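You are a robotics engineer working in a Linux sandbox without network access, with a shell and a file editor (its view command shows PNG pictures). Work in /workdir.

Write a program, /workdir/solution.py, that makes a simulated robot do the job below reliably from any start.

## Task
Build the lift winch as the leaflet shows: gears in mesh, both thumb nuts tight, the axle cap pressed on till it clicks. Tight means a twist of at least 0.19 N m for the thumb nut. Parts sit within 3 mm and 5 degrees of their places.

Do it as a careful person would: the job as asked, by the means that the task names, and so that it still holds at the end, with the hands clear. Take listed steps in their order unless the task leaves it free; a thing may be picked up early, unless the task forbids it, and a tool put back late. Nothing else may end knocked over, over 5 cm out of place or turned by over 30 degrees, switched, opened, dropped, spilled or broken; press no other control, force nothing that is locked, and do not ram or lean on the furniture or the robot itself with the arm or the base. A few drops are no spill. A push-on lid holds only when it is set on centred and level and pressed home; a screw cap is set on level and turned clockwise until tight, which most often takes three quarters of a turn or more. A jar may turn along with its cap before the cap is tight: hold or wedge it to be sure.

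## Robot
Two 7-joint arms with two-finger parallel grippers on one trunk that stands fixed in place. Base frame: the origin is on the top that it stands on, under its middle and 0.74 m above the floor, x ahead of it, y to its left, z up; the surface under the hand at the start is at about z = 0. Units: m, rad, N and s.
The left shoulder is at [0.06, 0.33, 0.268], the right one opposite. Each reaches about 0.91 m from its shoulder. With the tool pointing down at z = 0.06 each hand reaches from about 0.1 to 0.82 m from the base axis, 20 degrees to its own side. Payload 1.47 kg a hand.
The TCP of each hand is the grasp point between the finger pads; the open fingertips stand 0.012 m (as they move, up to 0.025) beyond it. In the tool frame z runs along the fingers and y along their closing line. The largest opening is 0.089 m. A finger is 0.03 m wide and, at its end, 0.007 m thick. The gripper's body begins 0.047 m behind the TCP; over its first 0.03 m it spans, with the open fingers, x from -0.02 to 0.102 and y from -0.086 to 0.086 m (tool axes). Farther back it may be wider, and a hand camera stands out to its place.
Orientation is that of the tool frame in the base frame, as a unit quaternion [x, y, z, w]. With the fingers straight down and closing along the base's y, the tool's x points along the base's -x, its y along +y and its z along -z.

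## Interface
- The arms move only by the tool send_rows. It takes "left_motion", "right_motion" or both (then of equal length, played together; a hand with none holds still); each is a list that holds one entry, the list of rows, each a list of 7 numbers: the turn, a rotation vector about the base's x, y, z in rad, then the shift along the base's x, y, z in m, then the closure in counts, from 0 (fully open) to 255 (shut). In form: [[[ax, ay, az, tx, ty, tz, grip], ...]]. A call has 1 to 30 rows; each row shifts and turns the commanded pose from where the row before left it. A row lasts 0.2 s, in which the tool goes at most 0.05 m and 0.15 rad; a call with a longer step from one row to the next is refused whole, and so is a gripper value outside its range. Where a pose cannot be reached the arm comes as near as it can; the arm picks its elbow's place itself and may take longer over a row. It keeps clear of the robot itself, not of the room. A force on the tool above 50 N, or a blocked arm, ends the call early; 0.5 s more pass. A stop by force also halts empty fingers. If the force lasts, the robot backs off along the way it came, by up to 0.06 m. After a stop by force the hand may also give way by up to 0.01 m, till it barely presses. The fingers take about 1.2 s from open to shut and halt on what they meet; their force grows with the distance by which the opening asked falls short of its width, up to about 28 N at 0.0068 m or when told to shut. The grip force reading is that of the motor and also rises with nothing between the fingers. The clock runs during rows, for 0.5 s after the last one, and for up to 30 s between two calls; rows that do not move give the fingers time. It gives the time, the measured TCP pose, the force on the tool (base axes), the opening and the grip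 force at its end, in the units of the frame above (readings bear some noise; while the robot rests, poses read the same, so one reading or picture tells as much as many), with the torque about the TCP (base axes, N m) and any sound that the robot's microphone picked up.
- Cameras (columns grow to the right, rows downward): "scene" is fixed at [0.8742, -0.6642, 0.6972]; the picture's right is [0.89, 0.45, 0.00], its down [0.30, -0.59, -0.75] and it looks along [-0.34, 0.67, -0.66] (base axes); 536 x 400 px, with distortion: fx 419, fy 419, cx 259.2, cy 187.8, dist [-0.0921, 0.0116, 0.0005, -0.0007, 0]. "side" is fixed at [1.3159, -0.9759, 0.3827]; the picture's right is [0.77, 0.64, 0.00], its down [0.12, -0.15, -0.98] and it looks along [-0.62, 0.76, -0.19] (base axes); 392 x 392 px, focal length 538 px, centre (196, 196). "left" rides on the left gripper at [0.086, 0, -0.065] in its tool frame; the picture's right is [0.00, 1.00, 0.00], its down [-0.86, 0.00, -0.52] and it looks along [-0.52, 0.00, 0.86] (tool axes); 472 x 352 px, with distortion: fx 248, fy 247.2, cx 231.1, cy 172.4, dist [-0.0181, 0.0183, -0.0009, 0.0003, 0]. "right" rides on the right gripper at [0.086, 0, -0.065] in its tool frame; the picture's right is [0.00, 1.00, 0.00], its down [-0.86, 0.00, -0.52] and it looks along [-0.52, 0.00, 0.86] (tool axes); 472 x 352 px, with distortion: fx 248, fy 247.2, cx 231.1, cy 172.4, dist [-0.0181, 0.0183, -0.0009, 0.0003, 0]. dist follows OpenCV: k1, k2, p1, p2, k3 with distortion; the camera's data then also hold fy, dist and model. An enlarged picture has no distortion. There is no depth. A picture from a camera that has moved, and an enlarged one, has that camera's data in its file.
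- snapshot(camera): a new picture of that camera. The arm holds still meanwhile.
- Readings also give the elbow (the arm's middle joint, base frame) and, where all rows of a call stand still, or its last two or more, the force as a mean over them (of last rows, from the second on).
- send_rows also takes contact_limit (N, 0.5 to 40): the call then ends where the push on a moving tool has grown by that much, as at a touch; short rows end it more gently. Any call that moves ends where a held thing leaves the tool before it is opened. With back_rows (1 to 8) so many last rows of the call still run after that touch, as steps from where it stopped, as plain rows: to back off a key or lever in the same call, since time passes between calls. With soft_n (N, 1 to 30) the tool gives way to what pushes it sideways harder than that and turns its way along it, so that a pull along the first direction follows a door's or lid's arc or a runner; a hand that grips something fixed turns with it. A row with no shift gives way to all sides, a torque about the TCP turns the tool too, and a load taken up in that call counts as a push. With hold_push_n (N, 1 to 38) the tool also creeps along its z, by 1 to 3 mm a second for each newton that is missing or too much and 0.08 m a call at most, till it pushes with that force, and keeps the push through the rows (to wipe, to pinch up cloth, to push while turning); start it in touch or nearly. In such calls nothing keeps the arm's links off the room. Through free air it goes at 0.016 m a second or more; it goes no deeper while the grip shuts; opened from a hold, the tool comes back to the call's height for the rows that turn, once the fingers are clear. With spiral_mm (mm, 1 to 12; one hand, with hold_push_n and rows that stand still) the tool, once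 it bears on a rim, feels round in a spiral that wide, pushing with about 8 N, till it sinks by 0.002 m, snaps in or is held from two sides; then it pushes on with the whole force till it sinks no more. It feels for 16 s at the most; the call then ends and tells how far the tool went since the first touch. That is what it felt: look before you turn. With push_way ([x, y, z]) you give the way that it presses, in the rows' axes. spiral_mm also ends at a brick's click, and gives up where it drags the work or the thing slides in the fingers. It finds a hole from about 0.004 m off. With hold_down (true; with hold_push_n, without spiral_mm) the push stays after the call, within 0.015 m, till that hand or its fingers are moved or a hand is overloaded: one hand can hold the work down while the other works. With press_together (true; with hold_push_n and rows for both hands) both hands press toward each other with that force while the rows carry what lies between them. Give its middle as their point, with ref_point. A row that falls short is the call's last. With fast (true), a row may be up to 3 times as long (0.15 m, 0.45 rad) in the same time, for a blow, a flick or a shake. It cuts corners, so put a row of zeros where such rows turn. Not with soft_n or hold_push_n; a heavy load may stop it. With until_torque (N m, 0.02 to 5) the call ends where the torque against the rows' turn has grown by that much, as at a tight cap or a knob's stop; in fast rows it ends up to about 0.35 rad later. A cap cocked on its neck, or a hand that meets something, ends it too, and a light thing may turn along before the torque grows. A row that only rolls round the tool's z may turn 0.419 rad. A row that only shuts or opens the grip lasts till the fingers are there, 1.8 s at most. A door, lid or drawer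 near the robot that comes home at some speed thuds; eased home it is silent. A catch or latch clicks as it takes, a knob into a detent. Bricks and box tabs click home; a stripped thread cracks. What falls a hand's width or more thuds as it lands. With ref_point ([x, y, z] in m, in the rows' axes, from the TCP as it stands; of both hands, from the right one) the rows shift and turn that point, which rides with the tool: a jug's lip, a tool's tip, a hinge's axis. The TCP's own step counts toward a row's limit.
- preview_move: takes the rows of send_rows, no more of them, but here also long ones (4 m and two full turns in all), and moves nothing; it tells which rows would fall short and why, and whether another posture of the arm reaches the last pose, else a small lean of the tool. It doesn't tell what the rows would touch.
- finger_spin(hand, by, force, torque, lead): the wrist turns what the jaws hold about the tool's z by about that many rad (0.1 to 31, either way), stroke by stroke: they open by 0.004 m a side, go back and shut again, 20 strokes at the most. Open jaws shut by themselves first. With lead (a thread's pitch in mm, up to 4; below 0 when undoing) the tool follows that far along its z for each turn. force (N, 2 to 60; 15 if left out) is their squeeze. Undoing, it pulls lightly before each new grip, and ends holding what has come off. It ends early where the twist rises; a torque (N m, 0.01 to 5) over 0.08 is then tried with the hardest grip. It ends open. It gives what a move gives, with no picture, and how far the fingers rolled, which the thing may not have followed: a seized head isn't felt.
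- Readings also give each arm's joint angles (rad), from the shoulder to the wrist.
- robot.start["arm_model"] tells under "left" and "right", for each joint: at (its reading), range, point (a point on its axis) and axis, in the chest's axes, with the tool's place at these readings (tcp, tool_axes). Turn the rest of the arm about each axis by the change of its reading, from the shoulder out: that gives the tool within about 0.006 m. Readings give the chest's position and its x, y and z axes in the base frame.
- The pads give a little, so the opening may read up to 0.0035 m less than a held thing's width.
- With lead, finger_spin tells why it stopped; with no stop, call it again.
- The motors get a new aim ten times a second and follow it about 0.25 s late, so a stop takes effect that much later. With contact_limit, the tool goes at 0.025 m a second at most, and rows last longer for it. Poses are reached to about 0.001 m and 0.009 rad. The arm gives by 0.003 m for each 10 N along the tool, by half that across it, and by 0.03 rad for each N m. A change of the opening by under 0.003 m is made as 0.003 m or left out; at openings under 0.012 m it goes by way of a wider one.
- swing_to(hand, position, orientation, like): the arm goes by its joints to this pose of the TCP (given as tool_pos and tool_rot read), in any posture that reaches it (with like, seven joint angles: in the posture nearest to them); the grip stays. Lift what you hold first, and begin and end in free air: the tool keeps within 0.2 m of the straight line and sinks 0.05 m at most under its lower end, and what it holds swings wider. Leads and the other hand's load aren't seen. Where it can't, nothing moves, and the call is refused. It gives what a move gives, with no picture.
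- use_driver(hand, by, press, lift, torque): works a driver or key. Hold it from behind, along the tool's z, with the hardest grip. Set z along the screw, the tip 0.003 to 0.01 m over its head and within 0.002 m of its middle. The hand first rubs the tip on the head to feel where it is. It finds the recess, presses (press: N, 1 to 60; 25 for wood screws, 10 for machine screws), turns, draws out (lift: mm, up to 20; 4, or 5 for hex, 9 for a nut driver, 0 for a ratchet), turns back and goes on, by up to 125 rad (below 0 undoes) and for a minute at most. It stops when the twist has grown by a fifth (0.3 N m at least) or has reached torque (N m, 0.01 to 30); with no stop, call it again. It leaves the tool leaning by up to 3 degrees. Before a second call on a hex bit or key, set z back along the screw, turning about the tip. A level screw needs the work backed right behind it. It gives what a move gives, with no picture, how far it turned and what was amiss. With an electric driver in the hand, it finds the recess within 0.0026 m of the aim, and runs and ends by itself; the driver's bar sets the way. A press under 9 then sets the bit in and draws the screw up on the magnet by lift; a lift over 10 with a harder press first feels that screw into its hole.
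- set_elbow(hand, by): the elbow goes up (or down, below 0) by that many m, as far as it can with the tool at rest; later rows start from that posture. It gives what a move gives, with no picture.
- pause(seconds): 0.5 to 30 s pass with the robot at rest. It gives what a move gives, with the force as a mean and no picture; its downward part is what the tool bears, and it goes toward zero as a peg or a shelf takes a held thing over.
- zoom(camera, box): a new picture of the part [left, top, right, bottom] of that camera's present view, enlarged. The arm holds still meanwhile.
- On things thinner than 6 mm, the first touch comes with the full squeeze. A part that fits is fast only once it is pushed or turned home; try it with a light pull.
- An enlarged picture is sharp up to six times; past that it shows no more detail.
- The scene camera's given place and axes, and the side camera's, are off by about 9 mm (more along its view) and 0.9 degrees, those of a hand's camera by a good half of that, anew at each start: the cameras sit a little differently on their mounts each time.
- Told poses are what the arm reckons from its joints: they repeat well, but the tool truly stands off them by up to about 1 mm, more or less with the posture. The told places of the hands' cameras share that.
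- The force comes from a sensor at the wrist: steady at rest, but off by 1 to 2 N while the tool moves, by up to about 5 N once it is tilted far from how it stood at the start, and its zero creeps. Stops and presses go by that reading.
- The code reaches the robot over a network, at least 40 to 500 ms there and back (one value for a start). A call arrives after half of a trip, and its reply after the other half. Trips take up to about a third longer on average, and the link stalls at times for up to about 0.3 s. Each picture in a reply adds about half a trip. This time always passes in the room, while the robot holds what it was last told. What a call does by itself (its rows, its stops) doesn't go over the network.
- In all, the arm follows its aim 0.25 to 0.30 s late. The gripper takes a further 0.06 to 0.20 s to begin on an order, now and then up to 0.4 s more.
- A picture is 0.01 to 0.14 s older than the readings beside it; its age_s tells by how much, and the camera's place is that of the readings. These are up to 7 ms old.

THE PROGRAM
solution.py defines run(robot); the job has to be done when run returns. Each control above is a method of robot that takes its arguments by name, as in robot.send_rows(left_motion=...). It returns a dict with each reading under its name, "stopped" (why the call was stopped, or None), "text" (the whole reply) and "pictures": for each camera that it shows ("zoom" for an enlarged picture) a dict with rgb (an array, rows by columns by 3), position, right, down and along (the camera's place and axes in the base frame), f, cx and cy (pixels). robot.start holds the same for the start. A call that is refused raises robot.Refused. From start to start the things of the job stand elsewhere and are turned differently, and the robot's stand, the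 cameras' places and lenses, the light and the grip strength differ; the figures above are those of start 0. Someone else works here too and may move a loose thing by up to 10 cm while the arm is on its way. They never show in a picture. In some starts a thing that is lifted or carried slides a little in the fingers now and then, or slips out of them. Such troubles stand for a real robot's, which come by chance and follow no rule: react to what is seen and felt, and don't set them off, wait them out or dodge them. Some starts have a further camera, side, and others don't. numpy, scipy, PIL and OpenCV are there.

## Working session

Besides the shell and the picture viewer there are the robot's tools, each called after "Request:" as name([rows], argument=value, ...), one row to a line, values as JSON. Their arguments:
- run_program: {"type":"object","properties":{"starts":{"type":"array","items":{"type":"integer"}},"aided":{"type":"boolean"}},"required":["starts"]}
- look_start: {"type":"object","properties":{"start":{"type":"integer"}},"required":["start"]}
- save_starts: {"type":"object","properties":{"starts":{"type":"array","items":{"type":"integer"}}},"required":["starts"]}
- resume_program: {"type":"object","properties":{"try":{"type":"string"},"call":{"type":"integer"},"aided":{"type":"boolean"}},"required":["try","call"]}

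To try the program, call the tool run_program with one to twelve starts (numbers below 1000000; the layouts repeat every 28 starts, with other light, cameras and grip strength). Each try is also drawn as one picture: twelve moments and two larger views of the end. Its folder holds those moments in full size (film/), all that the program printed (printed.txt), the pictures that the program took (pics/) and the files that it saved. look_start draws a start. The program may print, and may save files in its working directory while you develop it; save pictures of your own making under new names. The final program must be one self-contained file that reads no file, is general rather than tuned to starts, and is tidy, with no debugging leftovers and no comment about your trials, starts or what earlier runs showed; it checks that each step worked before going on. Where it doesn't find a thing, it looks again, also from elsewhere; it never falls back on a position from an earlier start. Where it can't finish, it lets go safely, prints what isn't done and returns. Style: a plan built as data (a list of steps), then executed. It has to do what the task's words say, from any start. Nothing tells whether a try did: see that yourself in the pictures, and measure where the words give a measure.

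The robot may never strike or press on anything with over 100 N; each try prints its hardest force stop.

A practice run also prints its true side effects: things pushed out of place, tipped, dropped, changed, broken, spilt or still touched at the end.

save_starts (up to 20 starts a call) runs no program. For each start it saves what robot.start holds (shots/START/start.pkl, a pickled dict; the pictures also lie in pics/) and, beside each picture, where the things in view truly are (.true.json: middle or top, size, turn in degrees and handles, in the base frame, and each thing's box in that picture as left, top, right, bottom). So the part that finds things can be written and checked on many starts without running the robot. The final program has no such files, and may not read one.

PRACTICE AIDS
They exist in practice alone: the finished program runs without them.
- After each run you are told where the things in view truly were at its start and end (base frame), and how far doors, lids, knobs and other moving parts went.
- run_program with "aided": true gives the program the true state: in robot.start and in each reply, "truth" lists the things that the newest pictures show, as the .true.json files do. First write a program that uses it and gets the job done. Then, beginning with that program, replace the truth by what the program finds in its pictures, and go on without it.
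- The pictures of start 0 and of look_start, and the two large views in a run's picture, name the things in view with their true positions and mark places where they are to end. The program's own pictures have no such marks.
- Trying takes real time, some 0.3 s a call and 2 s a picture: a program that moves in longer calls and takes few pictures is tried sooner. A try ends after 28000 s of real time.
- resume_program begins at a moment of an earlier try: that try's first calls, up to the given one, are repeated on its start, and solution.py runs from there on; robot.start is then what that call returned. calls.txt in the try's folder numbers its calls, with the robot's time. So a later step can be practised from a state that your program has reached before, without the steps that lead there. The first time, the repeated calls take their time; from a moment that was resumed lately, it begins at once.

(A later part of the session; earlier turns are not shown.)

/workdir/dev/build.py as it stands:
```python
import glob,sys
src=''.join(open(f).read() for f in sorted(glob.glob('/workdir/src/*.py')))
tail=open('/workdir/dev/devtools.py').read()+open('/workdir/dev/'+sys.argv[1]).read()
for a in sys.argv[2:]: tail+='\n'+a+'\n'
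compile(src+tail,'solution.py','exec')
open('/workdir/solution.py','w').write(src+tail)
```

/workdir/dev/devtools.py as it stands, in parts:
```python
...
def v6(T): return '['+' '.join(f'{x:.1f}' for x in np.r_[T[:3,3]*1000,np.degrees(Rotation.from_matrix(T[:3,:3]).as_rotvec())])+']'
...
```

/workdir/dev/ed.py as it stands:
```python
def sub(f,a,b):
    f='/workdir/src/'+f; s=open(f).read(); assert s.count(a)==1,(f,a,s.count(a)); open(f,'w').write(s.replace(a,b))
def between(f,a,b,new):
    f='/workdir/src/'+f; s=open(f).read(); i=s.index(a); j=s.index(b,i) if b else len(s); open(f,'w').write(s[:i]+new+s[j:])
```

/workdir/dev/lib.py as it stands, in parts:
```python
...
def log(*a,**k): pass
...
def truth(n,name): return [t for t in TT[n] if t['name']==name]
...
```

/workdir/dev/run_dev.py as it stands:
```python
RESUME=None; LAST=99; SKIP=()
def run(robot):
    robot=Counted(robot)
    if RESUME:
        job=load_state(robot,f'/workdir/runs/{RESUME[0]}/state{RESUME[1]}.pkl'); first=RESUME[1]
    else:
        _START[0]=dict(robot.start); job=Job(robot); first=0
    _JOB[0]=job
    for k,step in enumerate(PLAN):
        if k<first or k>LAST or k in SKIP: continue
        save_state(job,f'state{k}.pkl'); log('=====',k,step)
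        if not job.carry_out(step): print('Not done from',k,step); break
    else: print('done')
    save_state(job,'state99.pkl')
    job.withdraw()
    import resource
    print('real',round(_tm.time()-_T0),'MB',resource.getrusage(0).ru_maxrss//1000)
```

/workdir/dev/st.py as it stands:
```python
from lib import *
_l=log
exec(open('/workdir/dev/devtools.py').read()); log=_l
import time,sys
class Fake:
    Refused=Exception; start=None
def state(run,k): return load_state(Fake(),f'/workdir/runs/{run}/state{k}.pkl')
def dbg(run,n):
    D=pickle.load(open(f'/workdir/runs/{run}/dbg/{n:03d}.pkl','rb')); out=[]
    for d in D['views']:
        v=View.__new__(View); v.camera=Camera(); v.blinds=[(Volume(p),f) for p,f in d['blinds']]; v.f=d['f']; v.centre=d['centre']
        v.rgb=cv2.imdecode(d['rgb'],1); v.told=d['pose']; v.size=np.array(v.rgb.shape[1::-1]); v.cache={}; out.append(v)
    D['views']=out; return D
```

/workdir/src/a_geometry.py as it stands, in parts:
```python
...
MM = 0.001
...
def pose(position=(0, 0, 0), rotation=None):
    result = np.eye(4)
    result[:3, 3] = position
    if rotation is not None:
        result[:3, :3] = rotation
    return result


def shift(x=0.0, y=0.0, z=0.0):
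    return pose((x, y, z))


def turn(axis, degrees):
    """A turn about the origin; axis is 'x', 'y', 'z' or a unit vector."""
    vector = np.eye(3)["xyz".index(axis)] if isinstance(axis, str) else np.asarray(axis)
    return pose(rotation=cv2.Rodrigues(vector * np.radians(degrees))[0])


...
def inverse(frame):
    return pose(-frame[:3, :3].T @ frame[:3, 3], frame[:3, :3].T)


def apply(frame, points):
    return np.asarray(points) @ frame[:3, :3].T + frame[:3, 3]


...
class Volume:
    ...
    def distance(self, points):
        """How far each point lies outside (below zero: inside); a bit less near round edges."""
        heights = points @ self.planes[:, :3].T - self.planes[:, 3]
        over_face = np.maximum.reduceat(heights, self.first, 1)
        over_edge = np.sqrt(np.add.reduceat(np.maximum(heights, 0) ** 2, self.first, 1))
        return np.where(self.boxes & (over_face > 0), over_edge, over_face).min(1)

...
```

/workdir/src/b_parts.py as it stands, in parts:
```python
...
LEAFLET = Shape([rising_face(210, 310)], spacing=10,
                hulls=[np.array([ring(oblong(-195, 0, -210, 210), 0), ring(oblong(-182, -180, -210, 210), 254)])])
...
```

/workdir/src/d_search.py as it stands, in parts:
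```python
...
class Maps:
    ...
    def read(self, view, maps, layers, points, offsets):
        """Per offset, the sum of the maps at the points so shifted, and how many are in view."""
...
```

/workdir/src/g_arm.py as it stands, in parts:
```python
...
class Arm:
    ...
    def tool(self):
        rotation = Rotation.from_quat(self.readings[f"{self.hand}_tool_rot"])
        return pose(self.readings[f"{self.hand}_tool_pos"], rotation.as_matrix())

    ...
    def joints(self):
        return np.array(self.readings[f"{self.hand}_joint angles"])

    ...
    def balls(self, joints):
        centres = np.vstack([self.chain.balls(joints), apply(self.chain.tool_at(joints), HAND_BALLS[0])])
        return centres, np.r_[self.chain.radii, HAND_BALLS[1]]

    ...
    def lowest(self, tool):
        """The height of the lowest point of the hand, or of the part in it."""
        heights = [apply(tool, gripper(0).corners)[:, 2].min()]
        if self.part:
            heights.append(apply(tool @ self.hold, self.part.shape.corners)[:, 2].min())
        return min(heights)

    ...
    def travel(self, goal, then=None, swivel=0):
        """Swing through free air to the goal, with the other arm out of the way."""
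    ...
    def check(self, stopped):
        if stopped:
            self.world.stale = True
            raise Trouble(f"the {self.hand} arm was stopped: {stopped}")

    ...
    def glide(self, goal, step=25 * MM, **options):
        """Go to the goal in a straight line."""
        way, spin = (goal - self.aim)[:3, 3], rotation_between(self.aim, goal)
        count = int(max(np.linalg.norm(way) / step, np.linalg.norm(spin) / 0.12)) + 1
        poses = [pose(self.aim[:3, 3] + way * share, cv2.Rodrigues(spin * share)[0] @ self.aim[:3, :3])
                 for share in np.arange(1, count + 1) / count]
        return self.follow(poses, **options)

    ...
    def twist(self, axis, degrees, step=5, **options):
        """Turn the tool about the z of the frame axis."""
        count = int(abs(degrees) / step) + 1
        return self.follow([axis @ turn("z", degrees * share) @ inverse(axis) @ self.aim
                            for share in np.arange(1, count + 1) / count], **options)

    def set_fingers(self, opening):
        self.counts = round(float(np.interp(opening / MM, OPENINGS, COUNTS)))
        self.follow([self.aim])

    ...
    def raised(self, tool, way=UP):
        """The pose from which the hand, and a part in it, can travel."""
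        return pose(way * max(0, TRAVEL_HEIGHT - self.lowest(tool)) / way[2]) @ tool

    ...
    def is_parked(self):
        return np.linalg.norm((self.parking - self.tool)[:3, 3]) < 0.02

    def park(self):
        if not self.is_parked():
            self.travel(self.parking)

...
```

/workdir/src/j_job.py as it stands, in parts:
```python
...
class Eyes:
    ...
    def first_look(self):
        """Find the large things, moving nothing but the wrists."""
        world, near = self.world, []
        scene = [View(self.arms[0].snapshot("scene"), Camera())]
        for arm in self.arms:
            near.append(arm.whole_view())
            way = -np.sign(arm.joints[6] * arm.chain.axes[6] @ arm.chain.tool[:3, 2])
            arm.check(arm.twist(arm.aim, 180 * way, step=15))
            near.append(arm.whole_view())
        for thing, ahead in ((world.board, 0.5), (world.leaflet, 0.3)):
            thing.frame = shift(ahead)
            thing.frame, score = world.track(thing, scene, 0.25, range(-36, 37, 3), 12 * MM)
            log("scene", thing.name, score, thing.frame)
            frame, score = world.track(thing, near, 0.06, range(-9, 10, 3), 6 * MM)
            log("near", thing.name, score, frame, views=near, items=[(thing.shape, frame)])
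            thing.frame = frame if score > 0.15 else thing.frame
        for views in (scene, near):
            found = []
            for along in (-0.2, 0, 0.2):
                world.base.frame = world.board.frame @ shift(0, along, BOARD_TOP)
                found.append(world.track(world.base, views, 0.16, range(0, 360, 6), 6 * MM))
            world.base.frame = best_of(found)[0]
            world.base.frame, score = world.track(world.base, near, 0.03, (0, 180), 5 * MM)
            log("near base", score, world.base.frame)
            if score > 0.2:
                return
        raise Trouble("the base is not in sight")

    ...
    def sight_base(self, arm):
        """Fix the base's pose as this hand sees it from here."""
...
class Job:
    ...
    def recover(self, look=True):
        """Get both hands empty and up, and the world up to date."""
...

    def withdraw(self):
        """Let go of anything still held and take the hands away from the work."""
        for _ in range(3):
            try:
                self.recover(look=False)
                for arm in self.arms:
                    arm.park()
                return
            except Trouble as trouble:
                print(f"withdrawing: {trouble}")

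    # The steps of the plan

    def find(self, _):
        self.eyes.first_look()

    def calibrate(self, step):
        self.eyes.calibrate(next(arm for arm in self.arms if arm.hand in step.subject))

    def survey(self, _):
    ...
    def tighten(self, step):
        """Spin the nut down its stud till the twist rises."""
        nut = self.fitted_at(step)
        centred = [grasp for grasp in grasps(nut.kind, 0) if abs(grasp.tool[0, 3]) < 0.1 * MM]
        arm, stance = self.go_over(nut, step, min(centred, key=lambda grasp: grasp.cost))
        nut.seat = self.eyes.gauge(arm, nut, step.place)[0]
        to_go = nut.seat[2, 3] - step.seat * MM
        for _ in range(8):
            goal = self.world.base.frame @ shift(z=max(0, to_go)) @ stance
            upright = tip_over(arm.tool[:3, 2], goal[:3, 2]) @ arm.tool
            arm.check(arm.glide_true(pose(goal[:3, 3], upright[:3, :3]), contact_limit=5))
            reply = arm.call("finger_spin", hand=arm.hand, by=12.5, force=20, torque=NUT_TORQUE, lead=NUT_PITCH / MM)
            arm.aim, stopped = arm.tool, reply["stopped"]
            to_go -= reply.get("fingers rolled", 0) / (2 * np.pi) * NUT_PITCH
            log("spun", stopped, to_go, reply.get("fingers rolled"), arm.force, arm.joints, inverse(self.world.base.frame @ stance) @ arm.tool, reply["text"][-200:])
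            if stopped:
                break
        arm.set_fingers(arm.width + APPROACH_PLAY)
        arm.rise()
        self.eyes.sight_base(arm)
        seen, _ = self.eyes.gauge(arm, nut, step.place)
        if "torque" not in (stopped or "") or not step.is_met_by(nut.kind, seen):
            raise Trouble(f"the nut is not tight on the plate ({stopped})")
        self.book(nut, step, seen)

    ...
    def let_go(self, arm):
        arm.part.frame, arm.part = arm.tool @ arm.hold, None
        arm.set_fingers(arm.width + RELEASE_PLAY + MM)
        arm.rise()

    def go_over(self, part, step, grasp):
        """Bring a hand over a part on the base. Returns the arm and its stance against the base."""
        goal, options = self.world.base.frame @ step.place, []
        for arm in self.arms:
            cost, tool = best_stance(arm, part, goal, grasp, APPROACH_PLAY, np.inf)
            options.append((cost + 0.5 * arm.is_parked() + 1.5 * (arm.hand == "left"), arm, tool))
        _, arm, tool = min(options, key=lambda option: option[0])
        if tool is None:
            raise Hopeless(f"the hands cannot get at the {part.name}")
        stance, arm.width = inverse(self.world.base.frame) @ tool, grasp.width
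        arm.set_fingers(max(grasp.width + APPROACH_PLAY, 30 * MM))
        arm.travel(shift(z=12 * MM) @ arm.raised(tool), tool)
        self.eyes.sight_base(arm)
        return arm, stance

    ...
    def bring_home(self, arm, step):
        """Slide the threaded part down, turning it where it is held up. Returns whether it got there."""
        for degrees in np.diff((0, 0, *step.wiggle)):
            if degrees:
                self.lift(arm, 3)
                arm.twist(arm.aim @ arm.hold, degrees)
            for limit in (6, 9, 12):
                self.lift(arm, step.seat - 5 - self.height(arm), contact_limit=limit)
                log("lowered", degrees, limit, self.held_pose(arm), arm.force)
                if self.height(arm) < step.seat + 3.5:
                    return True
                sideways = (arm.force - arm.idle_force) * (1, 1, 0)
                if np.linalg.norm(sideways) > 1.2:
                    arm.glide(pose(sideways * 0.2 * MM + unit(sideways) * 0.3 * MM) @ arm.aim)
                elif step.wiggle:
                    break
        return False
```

```bash
cd /workdir/dev; export OMP_NUM_THREADS=1 OPENBLAS_NUM_THREADS=1; python - <<'E'
from ed import *
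sub('g_arm.py','''    def set_fingers(self, opening):''','''    def roll_wrist(self, angle):
        """Roll the hand till the last joint stands at that angle."""
        way = np.sign(self.chain.axes[6] @ self.chain.tool[:3, 2])
        self.check(self.twist(self.aim, way * np.degrees(angle - self.joints[6]), step=15))

    def set_fingers(self, opening):''')
sub('j_job.py','''            way = -np.sign(arm.joints[6] * arm.chain.axes[6] @ arm.chain.tool[:3, 2])
            arm.check(arm.twist(arm.aim, 180 * way, step=15))
''','''            arm.roll_wrist(arm.joints[6] - np.copysign(np.pi, arm.joints[6]))
''')
sub('j_job.py','''        to_go = nut.seat[2, 3] - step.seat * MM
''','''        to_go = nut.seat[2, 3] - step.seat * MM
        arm.roll_wrist(np.copysign(np.pi / 2, arm.joints[6]))  # so that half-turn strokes stay off its limits
''')
sub('j_job.py','''cost + 0.5 * arm.is_parked() + 1.5 * (arm.hand == "left")''','''cost + 0.5 * arm.is_parked()''')
sub('j_job.py','''arm.travel(shift(z=12 * MM) @ arm.raised(tool), tool)
        self.eyes.sight_base(arm)''','''arm.travel(shift(z=12 * MM) @ arm.raised(tool), tool, swivel=-0.45)  # the shoulder turned from the leaflet
        self.eyes.sight_base(arm)''')
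sub('j_job.py','for limit in (6, 9, 12):','for limit in (6, 9, 12, 12, 12):')
between('j_job.py','    def withdraw(self):','    # The steps of the plan','''    def withdraw(self):
        """Let go of anything still held and take the hands away from the work."""
        for attempt in range(4):
            try:
                for arm in self.arms:
                    if arm.part and attempt >= 2:
                        arm.glide(shift(z=-arm.lowest(arm.aim)) @ arm.aim, contact_limit=3)
                        self.let_go(arm)
                self.recover(look=False)
                for arm in self.arms:
                    arm.park()
                return
            except Trouble as trouble:
                print(f"withdrawing: {trouble}")

''')
E
cd ..; python dev/build.py run_dev.py
```

```text
(no output)
```

Request:
run_program(starts=[10,11,12,13,1])

```text
start 10: the program ran to its end; ended at 1833 s after 1002 calls; force stops 0; side effects: none; picture: runs/033_start10/film.png
truly, at the start (base frame, m): winch base middle [0.465, -0.07, 0.061], turned 90.0 degrees; double gear middle [0.388, -0.244, 0.023], turned -104.0 degrees; drive pinion middle [0.563, -0.268, 0.049], turned -92.0 degrees; brass collar middle [0.38, -0.331, 0.018], turned -1.0 degrees; drum gear middle [0.466, -0.326, 0.021], turned -65.0 degrees; string drum middle [0.554, -0.384, 0.026], turned 155.0 degrees; white spacer middle [0.442, 0.275, 0.007], turned -5.0 degrees; black pillar middle [0.383, 0.114, 0.038], turned -169.0 degrees; black pillar middle [0.47, 0.173, 0.038], turned -175.0 degrees; top plate middle [0.6, -0.07, 0.025], turned 90.0 degrees; winch crank middle [0.631, -0.341, 0.029], turned 142.0 degrees; thumb nut middle [0.67, 0.055, 0.018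], turned 36.0 degrees; thumb nut middle [0.354, 0.206, 0.006], turned -61.0 degrees; axle cap middle [0.697, -0.015, 0.007], turned 13.0 degrees; winch leaflet middle [0.223, -0.074, 0.133], turned 87.0 degrees; winch project board middle [0.525, -0.07, 0.011], turned 90.0 degrees
truly, at the end (base frame, m): winch base middle [0.465, -0.07, 0.061], turned 90.0 degrees; double gear middle [0.465, -0.07, 0.037], turned 132.0 degrees; drive pinion middle [0.465, -0.106, 0.063], turned -90.0 degrees; brass collar middle [0.465, -0.033, 0.032], turned 101.0 degrees; drum gear middle [0.465, -0.033, 0.047], turned -138.0 degrees; string drum middle [0.465, -0.033, 0.062], turned -135.0 degrees; white spacer middle [0.466, -0.07, 0.062], turned 103.0 degrees; black pillar middle [0.465, -0.155, 0.051], turned 115.0 degrees; black pillar middle [0.465, 0.015, 0.051], turned 138.0 degrees; top plate middle [0.466, -0.069, 0.081], turned 90.0 degrees; winch crank middle [0.477, -0.106, 0.104], turned 0.0 degrees; thumb nut middle [0.465, -0.155, 0.09], turned 47.0 degrees; thumb nut middle [0.465, 0.015, 0.09], turned -79.0 degrees; axle cap middle [0.465, -0.106, 0.107], turned 14.0 degrees; orange t-shirt middle [0.18, -0.544, 0.039], its own corners (two of the hem, then the upper outer ends) [[0.185, -0.463, 0.006], [0.203, -0.539, 0.005], [0.082, -0.56, 0.005], [0.253, -0.483, 0.007]], the middle of its top edge [0.128, -0.636, 0.006], 17% lying open; wash tub middle [0.17, -0.535, 0.043], turned 90.0 degrees
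fit: drive pinion (yellow): the drive pinion slipped out of the fingers
fit: white spacer (blue): the white spacer is not where it was seen
fit: white spacer (blue): the white spacer is not where it was seen
fit: black pillar (back stud): the black pillar slipped out of the fingers
done
real 2447 MB 1165

start 11: the program ran to its end; ended at 1155 s after 546 calls; force stops 0; side effects: none; picture: runs/033_start11/film.png
truly, at the start (base frame, m): winch base middle [0.465, -0.07, 0.061], turned 90.0 degrees; double gear middle [0.642, -0.222, 0.023], turned 109.0 degrees; drive pinion middle [0.39, 0.019, 0.049], turned 167.0 degrees; brass collar middle [0.36, -0.137, 0.006], turned 61.0 degrees; drum gear middle [0.378, -0.334, 0.021], turned -5.0 degrees; string drum middle [0.526, -0.384, 0.026], turned -160.0 degrees; white spacer middle [0.598, 0.216, 0.026], turned 179.0 degrees; black pillar middle [0.461, 0.075, 0.038], turned -166.0 degrees; black pillar middle [0.347, 0.2, 0.026], turned 46.0 degrees; top plate middle [0.6, -0.07, 0.025], turned 90.0 degrees; winch crank middle [0.686, -0.348, 0.026], turned 157.0 degrees; thumb nut middle [0.565, 0.14, 0.018], turned -88.0 degrees; thumb nut middle [0.665, 0.152, 0.018], turned 175.0 degrees; axle cap middle [0.67, 0.1, 0.019], turned 42.0 degrees; winch leaflet middle [0.208, -0.044, 0.133], turned 88.0 degrees; winch project board middle [0.525, -0.07, 0.011], turned 90.0 degrees
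truly, at the end (base frame, m): winch base middle [0.465, -0.07, 0.061], turned 90.0 degrees; double gear middle [0.465, -0.07, 0.037], turned -64.0 degrees; drive pinion middle [0.465, -0.106, 0.063], turned 92.0 degrees; brass collar middle [0.465, -0.033, 0.032], turned -12.0 degrees; drum gear middle [0.465, -0.033, 0.047], turned -57.0 degrees; string drum middle [0.465, -0.033, 0.062], turned -143.0 degrees; white spacer middle [0.465, -0.07, 0.062], turned -11.0 degrees; black pillar middle [0.465, -0.155, 0.051], turned -85.0 degrees; black pillar middle [0.465, 0.015, 0.051], turned -170.0 degrees; top plate middle [0.465, -0.07, 0.081], turned 90.0 degrees; winch crank middle [0.477, -0.105, 0.104], turned 2.0 degrees; thumb nut middle [0.465, -0.155, 0.09], turned -139.0 degrees; thumb nut middle [0.465, 0.015, 0.09], turned 131.0 degrees; axle cap middle [0.465, -0.106, 0.107], turned 72.0 degrees; orange t-shirt middle [0.18, -0.544, 0.039], its own corners (two of the hem, then the upper outer ends) [[0.185, -0.463, 0.006], [0.203, -0.539, 0.005], [0.082, -0.56, 0.005], [0.253, -0.483, 0.007]], the middle of its top edge [0.127, -0.636, 0.006], 17% lying open; wash tub middle [0.17, -0.535, 0.043], turned 90.0 degrees
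done
real 1980 MB 574

start 12: the program ran to its end; ended at 1067 s after 540 calls; force stops 0; side effects: none; picture: runs/033_start12/film.png
truly, at the start (base frame, m): winch base middle [0.463, -0.15, 0.061], turned -178.0 degrees; double gear middle [0.438, -0.049, 0.023], turned 83.0 degrees; drive pinion middle [0.651, -0.236, 0.049], turned -113.0 degrees; brass collar middle [0.659, -0.325, 0.018], turned -13.0 degrees; drum gear middle [0.452, -0.364, 0.021], turned -108.0 degrees; string drum middle [0.523, -0.37, 0.026], turned -10.0 degrees; white spacer middle [0.357, 0.253, 0.014], turned 176.0 degrees; black pillar middle [0.478, 0.116, 0.038], turned -83.0 degrees; black pillar middle [0.461, 0.22, 0.038], turned 41.0 degrees; top plate middle [0.6, -0.07, 0.025], turned 90.0 degrees; winch crank middle [0.688, -0.125, 0.025], turned 143.0 degrees; thumb nut middle [0.551, 0.103, 0.018], turned 60.0 degrees; thumb nut middle [0.351, 0.166, 0.006], turned -97.0 degrees; axle cap middle [0.693, 0.043, 0.007], turned 174.0 degrees; winch leaflet middle [0.232, -0.097, 0.133], turned 92.0 degrees; winch project board middle [0.525, -0.07, 0.011], turned 90.0 degrees
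truly, at the end (base frame, m): winch base middle [0.463, -0.15, 0.061], turned -178.0 degrees; double gear middle [0.463, -0.15, 0.037], turned 41.0 degrees; drive pinion middle [0.5, -0.149, 0.063], turned 104.0 degrees; drum gear middle [0.426, -0.151, 0.047], turned -150.0 degrees; string drum middle [0.427, -0.151, 0.062], turned 123.0 degrees; white spacer middle [0.463, -0.15, 0.062], turned 21.0 degrees; black pillar middle [0.549, -0.147, 0.051], turned -172.0 degrees; black pillar middle [0.379, -0.152, 0.051], turned -112.0 degrees; top plate middle [0.464, -0.15, 0.081], turned -178.0 degrees; winch crank middle [0.496, -0.137, 0.104], turned 104.0 degrees; thumb nut middle [0.548, -0.147, 0.09], turned -156.0 degrees; thumb nut middle [0.378, -0.153, 0.09], turned 136.0 degrees; axle cap middle [0.499, -0.149, 0.107], turned 50.0 degrees; orange t-shirt middle [0.18, -0.544, 0.039], its own corners (two of the hem, then the upper outer ends) [[0.185, -0.463, 0.006], [0.203, -0.539, 0.005], [0.082, -0.56, 0.005], [0.253, -0.483, 0.007]], the middle of its top edge [0.128, -0.636, 0.006], 17% lying open; wash tub middle [0.17, -0.535, 0.043], turned 90.0 degrees
fit: top plate (front stud, yellow, blue, red, back stud): the top plate has not gone home
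done
real 1856 MB 595

start 13: the program ran to its end; ended at 1146 s after 538 calls; force stops 0; side effects: none; picture: runs/033_start13/film.png
truly, at the start (base frame, m): winch base middle [0.461, -0.051, 0.061], turned 176.0 degrees; double gear middle [0.403, -0.265, 0.023], turned 113.0 degrees; drive pinion middle [0.607, -0.274, 0.049], turned -65.0 degrees; brass collar middle [0.408, -0.208, 0.018], turned 31.0 degrees; drum gear middle [0.534, -0.284, 0.021], turned 75.0 degrees; string drum middle [0.528, -0.381, 0.026], turned 37.0 degrees; white spacer middle [0.401, 0.199, 0.026], turned 155.0 degrees; black pillar middle [0.355, 0.042, 0.026], turned -145.0 degrees; black pillar middle [0.339, 0.231, 0.008], turned -84.0 degrees; top plate middle [0.6, -0.07, 0.025], turned 90.0 degrees; winch crank middle [0.672, -0.292, 0.029], turned -158.0 degrees; thumb nut middle [0.695, 0.11, 0.006], turned 100.0 degrees; thumb nut middle [0.367, 0.328, 0.006], turned 161.0 degrees; axle cap middle [0.684, -0.035, 0.007], turned 39.0 degrees; winch leaflet middle [0.212, -0.084, 0.133], turned 92.0 degrees; winch project board middle [0.525, -0.07, 0.011], turned 90.0 degrees
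truly, at the end (base frame, m): winch base middle [0.461, -0.051, 0.061], turned 176.0 degrees; double gear middle [0.461, -0.05, 0.037], turned 173.0 degrees; drive pinion middle [0.498, -0.053, 0.063], turned -4.0 degrees; brass collar middle [0.424, -0.048, 0.032], turned -143.0 degrees; drum gear middle [0.424, -0.048, 0.047], turned -30.0 degrees; string drum middle [0.424, -0.049, 0.062], turned 62.0 degrees; white spacer middle [0.461, -0.051, 0.062], turned -3.0 degrees; black pillar middle [0.546, -0.056, 0.051], turned -10.0 degrees; black pillar middle [0.376, -0.045, 0.051], turned -19.0 degrees; top plate middle [0.461, -0.051, 0.081], turned 176.0 degrees; winch crank middle [0.499, -0.041, 0.104], turned 86.0 degrees; thumb nut middle [0.546, -0.057, 0.09], turned 178.0 degrees; thumb nut middle [0.376, -0.045, 0.09], turned 96.0 degrees; axle cap middle [0.498, -0.053, 0.107], turned -51.0 degrees; orange t-shirt middle [0.18, -0.544, 0.039], its own corners (two of the hem, then the upper outer ends) [[0.185, -0.463, 0.006], [0.203, -0.539, 0.005], [0.082, -0.56, 0.005], [0.253, -0.483, 0.007]], the middle of its top edge [0.128, -0.636, 0.006], 17% lying open; wash tub middle [0.17, -0.535, 0.043], turned 90.0 degrees
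done
real 1891 MB 575

start 1: the program ran to its end; ended at 1146 s after 618 calls; force stops 0; side effects: none; picture: runs/033_start1/film.png
truly, at the start (base frame, m): winch base middle [0.465, -0.07, 0.061], turned 90.0 degrees; double gear middle [0.448, -0.271, 0.023], turned -36.0 degrees; drive pinion middle [0.577, -0.316, 0.049], turned -135.0 degrees; brass collar middle [0.667, -0.016, 0.018], turned -101.0 degrees; drum gear middle [0.664, -0.294, 0.021], turned 33.0 degrees; string drum middle [0.486, -0.426, 0.014], turned 160.0 degrees; white spacer middle [0.647, 0.155, 0.026], turned -39.0 degrees; black pillar middle [0.42, 0.126, 0.038], turned 33.0 degrees; black pillar middle [0.429, 0.179, 0.038], turned -166.0 degrees; top plate middle [0.6, -0.07, 0.025], turned 90.0 degrees; winch crank middle [0.57, -0.255, 0.029], turned 77.0 degrees; thumb nut middle [0.57, 0.135, 0.018], turned -6.0 degrees; thumb nut middle [0.433, 0.251, 0.018], turned -19.0 degrees; axle cap middle [0.689, -0.171, 0.007], turned -126.0 degrees; winch leaflet middle [0.199, -0.004, 0.133], turned 85.0 degrees; winch project board middle [0.525, -0.07, 0.011], turned 90.0 degrees
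truly, at the end (base frame, m): winch base middle [0.465, -0.07, 0.061], turned 90.0 degrees; double gear middle [0.465, -0.069, 0.037], turned 25.0 degrees; drive pinion middle [0.465, -0.106, 0.063], turned 3.0 degrees; brass collar middle [0.464, -0.034, 0.032], turned 113.0 degrees; drum gear middle [0.465, -0.033, 0.047], turned 50.0 degrees; string drum middle [0.465, -0.032, 0.062], turned -38.0 degrees; white spacer middle [0.465, -0.069, 0.062], turned 152.0 degrees; black pillar middle [0.466, -0.155, 0.051], turned -135.0 degrees; black pillar middle [0.464, 0.016, 0.051], turned 63.0 degrees; top plate middle [0.465, -0.07, 0.081], turned 90.0 degrees; winch crank middle [0.477, -0.106, 0.104], turned 3.0 degrees; thumb nut middle [0.465, -0.155, 0.09], turned -50.0 degrees; thumb nut middle [0.464, 0.015, 0.09], turned -75.0 degrees; axle cap middle [0.465, -0.106, 0.107], turned 22.0 degrees; orange t-shirt middle [0.18, -0.544, 0.039], its own corners (two of the hem, then the upper outer ends) [[0.185, -0.463, 0.006], [0.203, -0.539, 0.005], [0.082, -0.56, 0.005], [0.253, -0.483, 0.007]], the middle of its top edge [0.128, -0.636, 0.006], 17% lying open; wash tub middle [0.17, -0.535, 0.043], turned 90.0 degrees
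fit: thumb nut (back stud): the thumb nut slipped out of the fingers
fit: winch crank (yellow): the winch crank is no longer under the hand
fit: winch crank (yellow): the winch crank is not where it was seen
done
real 1873 MB 602
```

```bash
cd /workdir; grep -h -E "LEANT|REFUSED" runs/033_*/log.txt | cut -c1-250 | head; dev/lg 033_start12 180 | awk '/===== 12/{p=1} /===== 13/{p=0} p' | grep -E "touch|lowered|reached|gauged"; dev/lg 033_start12 180 | awk '/===== 17/{p=1} p' | grep -v -E "candidates| base "; echo; dev/lg 033_start10 170 | awk '/===== 9/{p=1} /===== 10/{p=0} p' | grep -v -E "candidates|kept|fixture| base "
```

```text
135s c108 LEANT swing_to [ 0.71  1.06 -0.41  0.65  0.29  1.5  -1.27] ['the right upper arm leant on something, up to 11 N']
138s c110 LEANT swing_to [ 0.5   0.55  0.    1.49 -0.03  1.05 -2.79] ['the right upper arm leant on something, up to 11 N']
1780s c970 LEANT swing_to [ 0.47  1.13 -0.04  0.51  0.04  1.5   0.45] ['the right upper arm leant on something, up to 36 N']
1784s c971 LEANT send_rows [ 0.45  1.11  0.04  0.81 -0.03  1.22  0.46] ['the right upper arm leant on something, up to 6 N']
1787s c973 LEANT send_rows [ 0.45  1.14  0.03  0.83 -0.03  1.18  0.46] ['the right upper arm leant on something, up to 16 N']
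1788s c974 LEANT send_rows [ 0.44  1.15  0.03  0.83 -0.03  1.16  0.46] ['the right upper arm leant on something, up to 15 N']
1790s c975 LEANT send_rows [ 0.45  1.16  0.03  0.81 -0.03  1.18  0.47] ['the right upper arm leant on something, up to 22 N']
1792s c976 LEANT send_rows [ 0.45  1.13  0.03  0.79 -0.03  1.23  0.46] ['the right upper arm leant on something, up to 19 N']
428s c316 touch [0 0 0 0 0 0] [0.2 0.4 10.5 0 -0.4 0.2] 75.55 [-0.1 -0.2 -1.5]
430s c317 lowered 0 6 [-0.4 0.3 70.4 0 0.1 0.1] [-0.2 -0.2  0. ]
431s c318 lowered 0 9 [-0.2 0.4 70.4 0.3 0.1 0.1] [-0.4 -0.1  0.3]
432s c319 lowered 0 12 [-0.5 0.2 70.4 -0.2 0 0.1] [0.2 0.1 0.4]
433s c320 lowered 0 12 [-0.2 0.4 70.4 0.1 -0.1 0.1] [-0.4 -0.1  0.2]
434s c321 lowered 0 12 [-0.5 0.3 70.4 0 -0.1 0.1] [-0.3  0.   0.3]
434s c321 reached False [-0.5 0.3 70.4 0 -0.1 0.1]
437s c325 gauged top plate 0.55 [0.4 -0.2 68.9 0 0 0.3] #57
476s c350 touch [0 0 0 0 0 0] [0.9 0 10.2 0.4 -0.1 0.2] 75.24 [-0.1  0.1 -1.5]
478s c351 lowered 0 6 [-0.2 -0.5 64.2 0.4 0 0.2] [-0.3 -0.3  0.3]
478s c351 reached True [-0.2 -0.5 64.2 0.4 0 0.2]
480s c355 gauged top plate 0.7794 [-0.1 -0.1 64.3 0 0 0.1] #64
900s c448 ===== 17 fit: winch crank (yellow)
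909s c453 turn read 0.5761 [-37.1 0.2 12.8 0 0 -135.9] #85
914s c457 inspected winch crank right 0.651 [692.4 -132.5 4.4 26.9 8.6 141.8] [691.1 -132.8 3.2 29.3 8.5 142.2] #86
914s c457 plan winch crank right 3.685 0.0196 [-4.7 0 32.1 0 150.0 0] [685.6 -118.0 41.6 48.1 163.4 -23.1] None
951s c461 last look 0.5427 [0 -0.2 0.1 0 0 0] #87
956s c464 gripped winch crank 0.0199 0.0196 [-0.5 0.9 -0.4 -0.1 0.3 -0.1] [ 0.  -0.7 -0.4]
960s c467 in hand 0.5669 [-0.4 0.1 0 0 -0.3 0] 0.5641 [-0.4 0.1 0 0 -0.3 0] #88
960s c467 landing [498.2 38.0 46.8 0 155.0 0] [520.5 38.1 12.8 7.3 0 179.8]
968s c469 landed [0.2 -0.6 0.6 -0.3 -0.2 -0.2] [-0.7 -0.5 -0.4]
979s c476 inspected winch crank left 0.6798 [519.5 38.6 12.6 0 0 -179.9] [520.8 37.7 12.3 -7.1 0.3 -179.6] #89
979s c476 plan winch crank left 1.663 0.0196 [0 0 29.0 0 180.0 0] [515.5 38.6 41.6 -180.0 -0.2 0] [498.9 -149.0 87.4 0 0 135.8]
986s c480 last look 0.6489 [-0.2 0.4 0 0 0 0] #90
991s c483 gripped winch crank 0.0199 0.0196 [0.6 0.2 -0.2 0.3 0 0.4] [0.  0.2 0.4]
996s c488 in hand 0.6046 [-0.8 -0.3 0 0 0.6 0.9] 0.6072 [-0.7 -0.3 -0.2 -0.1 1.0 0.9] #91
1000s c492 touch [0 0 0 0 0 0] [0.1 0.4 1.7 0 0.1 0.3] 76.72 [-0.2 -0.2  0.3]
1001s c493 lowered 0 6 [-36.3 0.4 75.3 0 0.1 -45.5] [-0.7  0.6  0.9]
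1003s c494 reached True [-36.5 0.2 75.3 0 0.2 -90.2]
1006s c498 gauged winch crank 0.3131 [-36.8 0.3 76.4 0 0 -89.6] #94
1006s c498 ===== 18 fit: axle cap (yellow)
1013s c504 inspected axle cap left 0.6363 [692.8 43.8 -0.3 0 0 6.6] [694.0 42.2 -1.0 -1.9 -2.1 0.7] #95
1013s c504 plan axle cap left 2.384 0.016 [4.0 0 29.0 0 180.0 0] [696.8 44.2 28.7 -10.3 179.7 0] [498.8 -148.0 101.9 0 0 -118.3]
1022s c508 last look 0.4719 [0.1 -0.1 0 0 0 0] #96
1027s c511 gripped axle cap 0.0156 0.016 [-0.4 0.4 -0.4 -0.1 -0.3 0] [-0.1  0.   0.3]
1037s c517 in hand 0.5449 [0.1 0 -0.4 0 0.2 0] 0.5803 [1.3 0.1 -1.8 0 -0.2 0] #97
1040s c521 touch [0.1 0 0 0 0 0] [0 -0.1 -0.2 0 0.3 -0.4] 89.79 [-0.2 -0.6  0.4]
1042s c522 lowered 0 6 [-36.6 0.3 89.4 -0.2 0.3 59.6] [-0.2  0.   1. ]
1042s c522 reached True [-36.6 0.3 89.4 -0.2 0.3 59.6]
1043s c526 gauged axle cap 0.5539 [-36.5 -0.2 89.0 0 0 57.4] #100
1043s c526 ===== 19 press: axle cap (yellow)
1054s c533 on cap [-0.5 0.4 -0.6 -0.1 0 0.3] [-0.2  0.   0.6]
1058s c534 pressed 15 [-0.4 -0.3 0 0.4 0 0.3] [-6.   5.1 15.6]
1062s c535 HEARD snap send_rows
1062s c535 pressed 28 [-0.5 -0.9 1.1 0.7 0 0.3] [-7.2  7.1 28.3]
1065s c537 HEARD pop send_rows
1065s c539 gauged axle cap 0.552 [-36.3 -0.4 88.7 0 0 1.1] #103
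1068s c540 HEARD snap swing_to

684s c461 ===== 9 fit: white spacer (blue)
704s c471 inspected white spacer right 0.195 [660.8 -318.3 13.5 63.1 62.2 -74.3] [659.1 -318.3 15.6 66.9 60.5 -71.9] #42
704s c471 TROUBLE the white spacer is not where it was seen
752s c518 search white spacer True 0.1855 [659.7 -298.2 12.1 -3.0 3.6 0.2]
752s c518 search white spacer False 0.2338 [659.1 -369.8 12.5 -34.2 14.2 152.0]
752s c518 surveyed #43
831s c591 search white spacer True 0.1937 [442.9 268.2 1.0 0.9 -5.1 5.3]
831s c591 search white spacer False 0.3643 [659.1 -318.5 14.9 66.4 60.8 -71.9]
831s c591 surveyed #44
857s c599 inspected white spacer right 0.1762 [660.3 -319.9 9.7 56.3 56.5 -76.3] [659.1 -318.5 14.9 66.4 60.8 -71.9] #45
857s c599 TROUBLE the white spacer is not where it was seen
907s c646 search white spacer True 0.1674 [442.2 271.3 0.9 8.1 4.2 -4.1]
907s c646 search white spacer False 0.4614 [441.9 261.1 6.2 -68.6 66.7 61.4]
907s c646 surveyed #46
931s c653 inspected white spacer left 0.811 [444.2 289.2 6.7 77.1 58.0 -64.4] [441.9 261.1 6.2 -68.6 66.7 61.4] #47
931s c653 plan white spacer left 5.289 0.014 [-24.1 0 1.9 0 60.0 0] [444.1 287.5 30.8 115.1 106.1 -31.2] None
950s c658 last look 0.7901 [0 0.3 0.9 0 0 0] #48
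956s c661 gripped white spacer 0.0129 0.014 [-0.3 0.4 0.7 0.1 0 -0.2] [-0.1  0.1  0.1]
960s c664 in hand 0.7605 [0.3 0.4 -0.1 0 0.1 0.8] 0.7615 [0.4 0.4 -0.2 0 0.1 0.8] #49
960s c664 landing [400.7 -270.6 42.1 125.0 -72.1 58.3] [412.2 -291.6 40.8 -141.5 102.6 13.4]
972s c667 landed [0.1 0.9 0.9 0.1 0.2 -0.3] [0.2 0.3 0.6]
986s c675 inspected white spacer right 0.7897 [408.4 -288.2 11.1 0 0 0.3] [411.9 -292.7 40.3 -142.0 102.4 13.3] #50
986s c675 plan white spacer right 0.8489 0.014 [4.0 0 30.5 0 180.0 0] [410.4 -284.7 41.6 90.3 -155.7 0] [464.8 -69.9 46.4 -0.1 0 -135.1]
1000s c680 last look 0.8122 [0.1 -0.7 0 0 0 0] #51
1006s c683 gripped white spacer 0.0141 0.014 [0.2 -0.2 -0.1 0 0 -0.2] [ 0.   0.8 -0.4]
1020s c689 in hand 0.6008 [-1.3 -0.6 -0.1 0 0.1 0] 0.5988 [-1.3 -0.6 0 0 0.2 0] #52
1025s c693 touch [0 0.1 0 0 0 0] [-0.2 0 25.0 0 0.5 -0.4] 60.97 [-0.2  0.9 -0.5]
1028s c694 lowered 0 6 [0.4 -0.5 35.5 -0.4 0.2 134.7] [-0.3  0.5  0.5]
1028s c694 reached True [0.4 -0.5 35.5 -0.4 0.2 134.7]
1031s c698 gauged white spacer 0.7277 [0.6 -0.3 36.2 0 0 136.7] #55
```

```bash
cd /workdir; for s in 10 11 12 13 1; do dev/lg 033_start$s 400 | grep spun | sed 's/the twist at the wrist rose to the torque asked for/TQ/' | awk -F'[][]' '{print $1,$4,"|",$6}' | cut -c1-130; echo; done
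```

```text
1354s c873 spun None 0.004019 12.5   0.64  0.68  0.33  1.44 -0.24  1.06 -1.23 | -0.2 0.1 -3.9 0.8 0 128.5
1406s c875 spun None 0.00203 12.5   0.57  0.7   0.42  1.44 -0.31  1.06 -1.13 | 0.3 -0.3 -1.7 0.6 0.3 125.1
1458s c877 spun None 4.074e-05 12.5   0.56  0.72  0.43  1.42 -0.32  1.08 -1.07 | -0.2 0.5 1.0 0.2 -0.5 121.6
1473s c879 spun TQ -1.48e-05 0.349   0.48  0.73  0.54  1.43 -0.4   1.09 -1.61 | 0.2 -0.1 -0.1 -0.3 0.2 154.9
1571s c916 spun None 0.004725 12.5   0.4   0.29  0.28  2.03 -0.11  0.84 -1.35 | 0.4 -0.1 -4.8 0.2 0 119.7
1622s c918 spun None 0.002736 12.5   0.27  0.31  0.41  2.01 -0.15  0.87 -1.27 | 0.7 -0.4 -4.0 -0.9 -0.7 116.2
1673s c920 spun None 0.000747 12.5   0.24  0.31  0.45  2.04 -0.19  0.83 -1.17 | -0.2 0.1 -0.6 0.9 0.3 112.6
1688s c922 spun TQ 0.0006915 0.349   0.16  0.33  0.53  2.03 -0.22  0.84 -1.72 | -0.1 0.1 -0.4 0.2 0 145.6

634s c399 spun None 0.003703 12.5   0.61  0.69  0.36  1.43 -0.26  1.07 -1.21 | 0.7 -0.5 -3.6 0 -0.3 157.7
686s c401 spun None 0.001714 12.5   0.55  0.69  0.43  1.47 -0.31  1.04 -1.12 | 0.3 -0.8 -2.2 -0.5 1.5 154.3
738s c403 spun None -0.0002751 12.5   0.56  0.71  0.44  1.43 -0.32  1.07 -1.05 | -0.2 -0.1 -0.3 -0.1 -0.4 150.5
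754s c405 spun TQ -0.0004001 0.785   0.57  0.7   0.42  1.44 -0.31  1.06 -0.97 | -1.0 0.2 -0.1 0.2 0.4 146.2
845s c444 spun None 0.00445 12.5   0.39  0.28  0.29  2.04 -0.11  0.82 -1.36 | 0.9 -1.2 -4.6 0.2 0.9 150.1
897s c446 spun None 0.002461 12.5   0.18  0.32  0.52  2.03 -0.23  0.85 -1.21 | 0.5 -0.8 -2.7 1.3 -0.1 146.8
949s c448 spun None 0.0004723 12.5   0.18  0.33  0.5   2.02 -0.19  0.85 -1.19 | 0.8 -0.6 -1.2 -1.1 -0.8 143.2
966s c450 spun TQ 0.0003195 0.96   0.19  0.32  0.5   2.03 -0.21  0.84 -1.22 | 0.5 -0.4 -0.6 0 0 145.9

580s c395 spun None 0.003739 12.5   0.64  0.87  0.23  1.09 -0.18  1.18 -1.27 | 0.1 -0.1 -4.2 0.7 0.3 4.1
632s c397 spun None 0.00175 12.5   0.6   0.9   0.31  1.07 -0.27  1.21 -1.18 | 1.5 -0.4 -3.5 0.3 -0.3 0.9
684s c399 spun None -0.0002385 12.5   0.61  0.92  0.32  1.04 -0.28  1.23 -1.11 | 1.0 -0.4 0.2 -0.3 -1.1 -2.7
697s c401 spun TQ -0.0002664 0.175   0.56  0.92  0.38  1.06 -0.31  1.22 -1.41 | -1.0 -0.8 0.6 -0.1 0 14.8
782s c438 spun None 0.003415 12.5   0.65  0.5   0.4   1.74 -0.24  0.95 -1.21 | 0.2 -0.2 -3.5 -0.4 -0.4 -178.5
833s c440 spun None 0.001426 12.5   0.56  0.53  0.51  1.74 -0.32  0.95 -1.1  | 0.4 -0.2 -0.8 0.4 0.8 178.0
884s c442 spun None -0.0005626 12.5   0.54  0.54  0.53  1.74 -0.33  0.95 -1.02 | -0.5 -0.3 1.1 -0.2 0.7 174.2
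898s c444 spun TQ -0.0006181 0.349   0.47  0.57  0.62  1.73 -0.39  0.97 -1.48 | 0.5 0.2 0.2 0.1 -0.2 -157.5

683s c410 spun None 0.004071 12.5   0.41  0.65  0.36  1.49 -0.26  1.05 -1.21 | 1.4 1.5 -5.2 -0.8 -0.2 -157.7
736s c412 spun None 0.002082 12.5   0.38  0.67  0.39  1.48 -0.28  1.06 -1.14 | 1.3 1.8 -2.4 -0.6 0.6 -160.9
789s c414 spun None 9.294e-05 12.5   0.37  0.67  0.4   1.49 -0.28  1.05 -1.08 | 1.0 1.2 -0.9 0 0.4 -164.4
806s c416 spun TQ -5.699e-05 0.942   0.36  0.67  0.41  1.49 -0.3   1.05 -1.14 | 2.0 1.5 -0.1 -0.5 0.1 -160.2
901s c453 spun None 0.003999 12.5   0.54  0.23  0.35  2.11 -0.12  0.83 -1.36 | 1.4 0.3 -5.0 -0.9 0 -140.5
952s c455 spun None 0.00201 12.5   0.41  0.26  0.49  2.1  -0.18  0.83 -1.26 | 1.5 0.1 -1.6 -1.3 0.4 -144.2
1004s c457 spun None 2.12e-05 12.5   0.33  0.27  0.56  2.1  -0.19  0.84 -1.19 | 1.4 0.5 0.3 -0.5 1.1 -147.9
1018s c459 spun TQ -6.649e-06 0.175   0.27  0.27  0.63  2.12 -0.21  0.82 -1.61 | 1.0 -0.9 -0.3 0.5 0.2 -123.1

554s c360 spun None 0.003793 12.5   0.65  0.68  0.3   1.43 -0.2   1.06 -1.26 | 1.3 -0.5 -4.4 -0.4 0.7 23.5
606s c362 spun None 0.001804 12.5   0.58  0.71  0.41  1.42 -0.3   1.08 -1.14 | 1.3 -0.1 -1.0 -0.3 -0.6 20.1
658s c364 spun None -0.0001847 12.5   0.55  0.69  0.44  1.46 -0.33  1.04 -1.06 | 0.9 -0.2 -0.9 0.9 0.1 16.7
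674s c366 spun TQ -0.000307 0.768   0.56  0.7   0.42  1.44 -0.32  1.06 -1.   | -0.7 -0.7 0.3 0.2 -0.3 12.3
830s c464 spun None 0.003577 12.5   0.4   0.29  0.27  2.01 -0.09  0.86 -1.38 | -0.1 -0.6 -3.3 -0.8 0.5 15.4
880s c466 spun None 0.001588 12.5   0.27  0.3   0.41  2.03 -0.14  0.84 -1.28 | 0.5 -0.2 -2.3 -0.1 0.7 11.7
931s c468 spun None -0.0004005 12.5   0.24  0.3   0.45  2.04 -0.19  0.83 -1.18 | 0.3 0.1 -0.3 0.5 -0.4 8.1
944s c470 spun TQ -0.000456 0.349   0.17  0.32  0.52  2.03 -0.22  0.84 -1.66 | 0.2 -0.2 -0.1 0 -0.2 37.0
```

```bash
cd /workdir; grep -l LEANT runs/033_*/log.txt; dev/lg 033_start10 170 | grep -E "spacer|TROUBLE|surveyed|leaflet" | head -24; cd dev; export OMP_NUM_THREADS=1 OPENBLAS_NUM_THREADS=1; cat > t_lean.py <<'E'
exec(open('/workdir/dev/st.py').read())
import glob,re
for f in glob.glob('/workdir/runs/033_*/log.txt'):
    run=f.split('/')[-2]; n=int(run.split('start')[1])
    for l in open(f):
        if 'LEANT' in l:
            q=np.array(re.search(r'\[([^\]]*)\]',l).group(1).split(),float)
            j=state(run,4 if int(l.split('s')[0])<300 else 18); w=j.world; a=j.arms[0]
            t=truth(n,'winch leaflet')[0]; T=pose((*t['centre'][:2],0))@turn('z',t['yaw']-90)@shift(x=.0965)
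            c,r=a.chain.balls(q),a.chain.radii
            print(run,l[:12],q[:4],l[-8:-3],v6(inverse(T)@w.leaflet.frame),(LEAFLET.bulk.distance(apply(inverse(w.leaflet.frame),c))-r)[:8]*1000)
print(a.chain.points,a.chain.at)
E
python t_lean.py; sed -n 1,30p t_arm2.py
```

```text
runs/033_start1/log.txt
runs/033_start10/log.txt
0s c0 ===== 0 find: board, leaflet and base
9s c7 scene leaflet 0.3334 [306.9 -59.5 0 0 0 -2.9]
9s c7 near leaflet 0.5446 [318.9 -80.0 0 0 0 -2.6] #2
98s c81 fixture leaflet 0.4347 [-0.4 3.0 0 0 0 -0.1]
98s c81 search white spacer True 0.175 [661.8 -298.5 11.2 -3.7 2.0 0.5]
98s c81 search white spacer False 0.1867 [662.4 -350.1 16.4 78.6 65.2 -77.2]
98s c81 surveyed #3
182s c154 fixture leaflet 0.4883 [-0.1 -1.3 0 0 0 0.1]
182s c154 search white spacer True 0.1982 [442.3 268.0 -0.3 1.0 -4.5 4.8]
182s c154 search white spacer False 0.3847 [659.0 -318.7 15.4 69.5 56.2 -68.0]
182s c154 surveyed #4
330s c223 TROUBLE the drive pinion slipped out of the fingers
378s c270 fixture leaflet 0.4098 [0.2 1.6 0 0 0 0]
378s c270 kept white spacer 0.2781 [1.9 0.3 0.8 -2.3 4.0 1.5]
378s c270 search white spacer True 0.2128 [659.4 -371.2 9.7 3.0 3.2 5.3]
378s c270 search white spacer False 0.241 [658.7 -369.1 14.0 -34.2 9.8 149.2]
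378s c270 surveyed #19
460s c343 fixture leaflet 0.5011 [0 -10.3 0.1 0 0 0.1]
460s c343 search white spacer True 0.1876 [442.4 268.0 0 1.0 -4.3 5.3]
460s c343 search white spacer False 0.378 [659.1 -318.3 15.6 66.9 60.5 -71.9]
460s c343 surveyed #20
684s c461 ===== 9 fit: white spacer (blue)
704s c471 inspected white spacer right 0.195 [660.8 -318.3 13.5 63.1 62.2 -74.3] [659.1 -318.3 15.6 66.9 60.5 -71.9] #42
704s c471 TROUBLE the white spacer is not where it was seen
033_start1 135s c108 LE [ 0.71  1.06 -0.41  0.65]  11 N [1.0 2.5 0.0 -0.0 -0.0 -0.1] [ 62.41  23.18  19.55  48.71  99.88 195.15 163.8  132.45]
033_start1 138s c110 LE [0.5  0.55 0.   1.49]  11 N [1.0 2.5 0.0 -0.0 -0.0 -0.1] [ 44.77  39.36  68.54 106.59 160.69 242.65 221.83 208.23]
033_start10 1780s c970 L [ 0.47  1.13 -0.04  0.51]  36 N [-0.7 2.3 0.2 0.0 -0.0 0.3] [ 57.69  20.9   12.07  33.81  88.69 172.24 151.54 130.85]
033_start10 1784s c971 L [0.45 1.11 0.04 0.81] o 6 N [-0.7 2.3 0.2 0.0 -0.0 0.3] [ 56.22  20.18  13.96  36.44  91.59 173.46 154.29 135.13]
033_start10 1787s c973 L [0.45 1.14 0.03 0.83]  16 N [-0.7 2.3 0.2 0.0 -0.0 0.3] [ 56.22  18.72  10.55  33.71  89.19 170.49 151.26 132.03]
033_start10 1788s c974 L [0.44 1.15 0.03 0.83]  15 N [-0.7 2.3 0.2 0.0 -0.0 0.3] [ 55.48  17.4    9.26  33.23  89.07 170.12 151.26 132.41]
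033_start10 1790s c975 L [0.45 1.16 0.03 0.81]  22 N [-0.7 2.3 0.2 0.0 -0.0 0.3] [ 56.22  17.77   8.27  31.91  87.63 168.18 148.98 129.78]
033_start10 1792s c976 L [0.45 1.13 0.03 0.79]  19 N [-0.7 2.3 0.2 0.0 -0.0 0.3] [ 56.22  19.2   11.69  34.61  89.98 171.61 152.36 133.12]
[[ 0.06 -0.33  0.27]
 [ 0.06 -0.33  0.27]
 [ 0.04 -0.47  0.52]
 [ 0.09 -0.45  0.54]
 [ 0.37 -0.24  0.55]
 [ 0.37 -0.24  0.55]
 [ 0.42 -0.19  0.46]] [ 1.44 -0.5  -0.86  2.1  -0.38  1.4  -2.42]
from lib import *
TT=pickle.load(open('/workdir/truth.pkl','rb'))
def spheres(c,sg):
    P,A=c.points,c.axes
    u=unit(P[2]-P[1]); side=A[1]*sg; e=A[3]*sg; w=A[5]*sg
    a5=A[4]*np.sign(A[4]@(P[4]-P[3]))
    return [(1,P[1]+side*0.085,.05),(1,P[1]+side*.085+u*.06,.05),(1,P[1]+side*.075+u*.12,.05),(1,P[1]+side*.02+u*.15,.05),(1,P[1]+u*.21,.045),(0,P[1],.055),(2,P[3],.045),(2,P[3]-e*.05,.045),(3,P[3]+e*.05,.045),
         (3,P[4]-a5*.25,.045),(4,P[4]-a5*.12,.045),(4,P[4],.045),(4,P[4]+w*.04,.04),(5,P[6]+A[6]*np.sign(A[6]@(P[5]-P[6]))*.097,.045)]
ims=[]
for n,camn in ((2,'scene'),(4,'scene'),(9,'side'),(0,'side'),(5,'side'),(12,'side')):
    s=pickle.load(open(f'/workdir/shots/{n}/start.pkl','rb'))
    chest=pose(s['chest position'],np.array(s['chest axes']).T)
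    C={h:Chain(s['arm_model'][h],chest) for h in('left','right')}
    v=View(s['pictures'][camn],Camera()); k=1.3; im=cv2.resize(v.rgb,None,fx=k,fy=k)
    for h in C:
        lk=C[h].links(np.array(s[h+'_joint angles']))
        for j,p,r in spheres(C[h],1 if h=='right' else -1):
            w=apply(lk[j],p); q=v.project(w)*k
            cv2.circle(im,(int(q[0]),int(q[1])),int(r*v.scale(w)*k),(255,0,0) if h=='right' else (0,0,255),1)
    t=[t for t in TT[n] if t['name']=='winch leaflet'][0]
    F=pose((*t['centre'][:2],0))@turn('z',t['yaw']-90)
    pts=apply(F,np.array([(.0965,-.21,0),(.0965,.21,0),(-.0965,.21,.265),(-.0965,-.21,.265)]))
    cv2.polylines(im,[(v.project(pts)*k).astype(np.int32)],True,(0,255,0),1)
    ims.append(im)
mont(ims,'/workdir/pics/m.png',3,.85)
```

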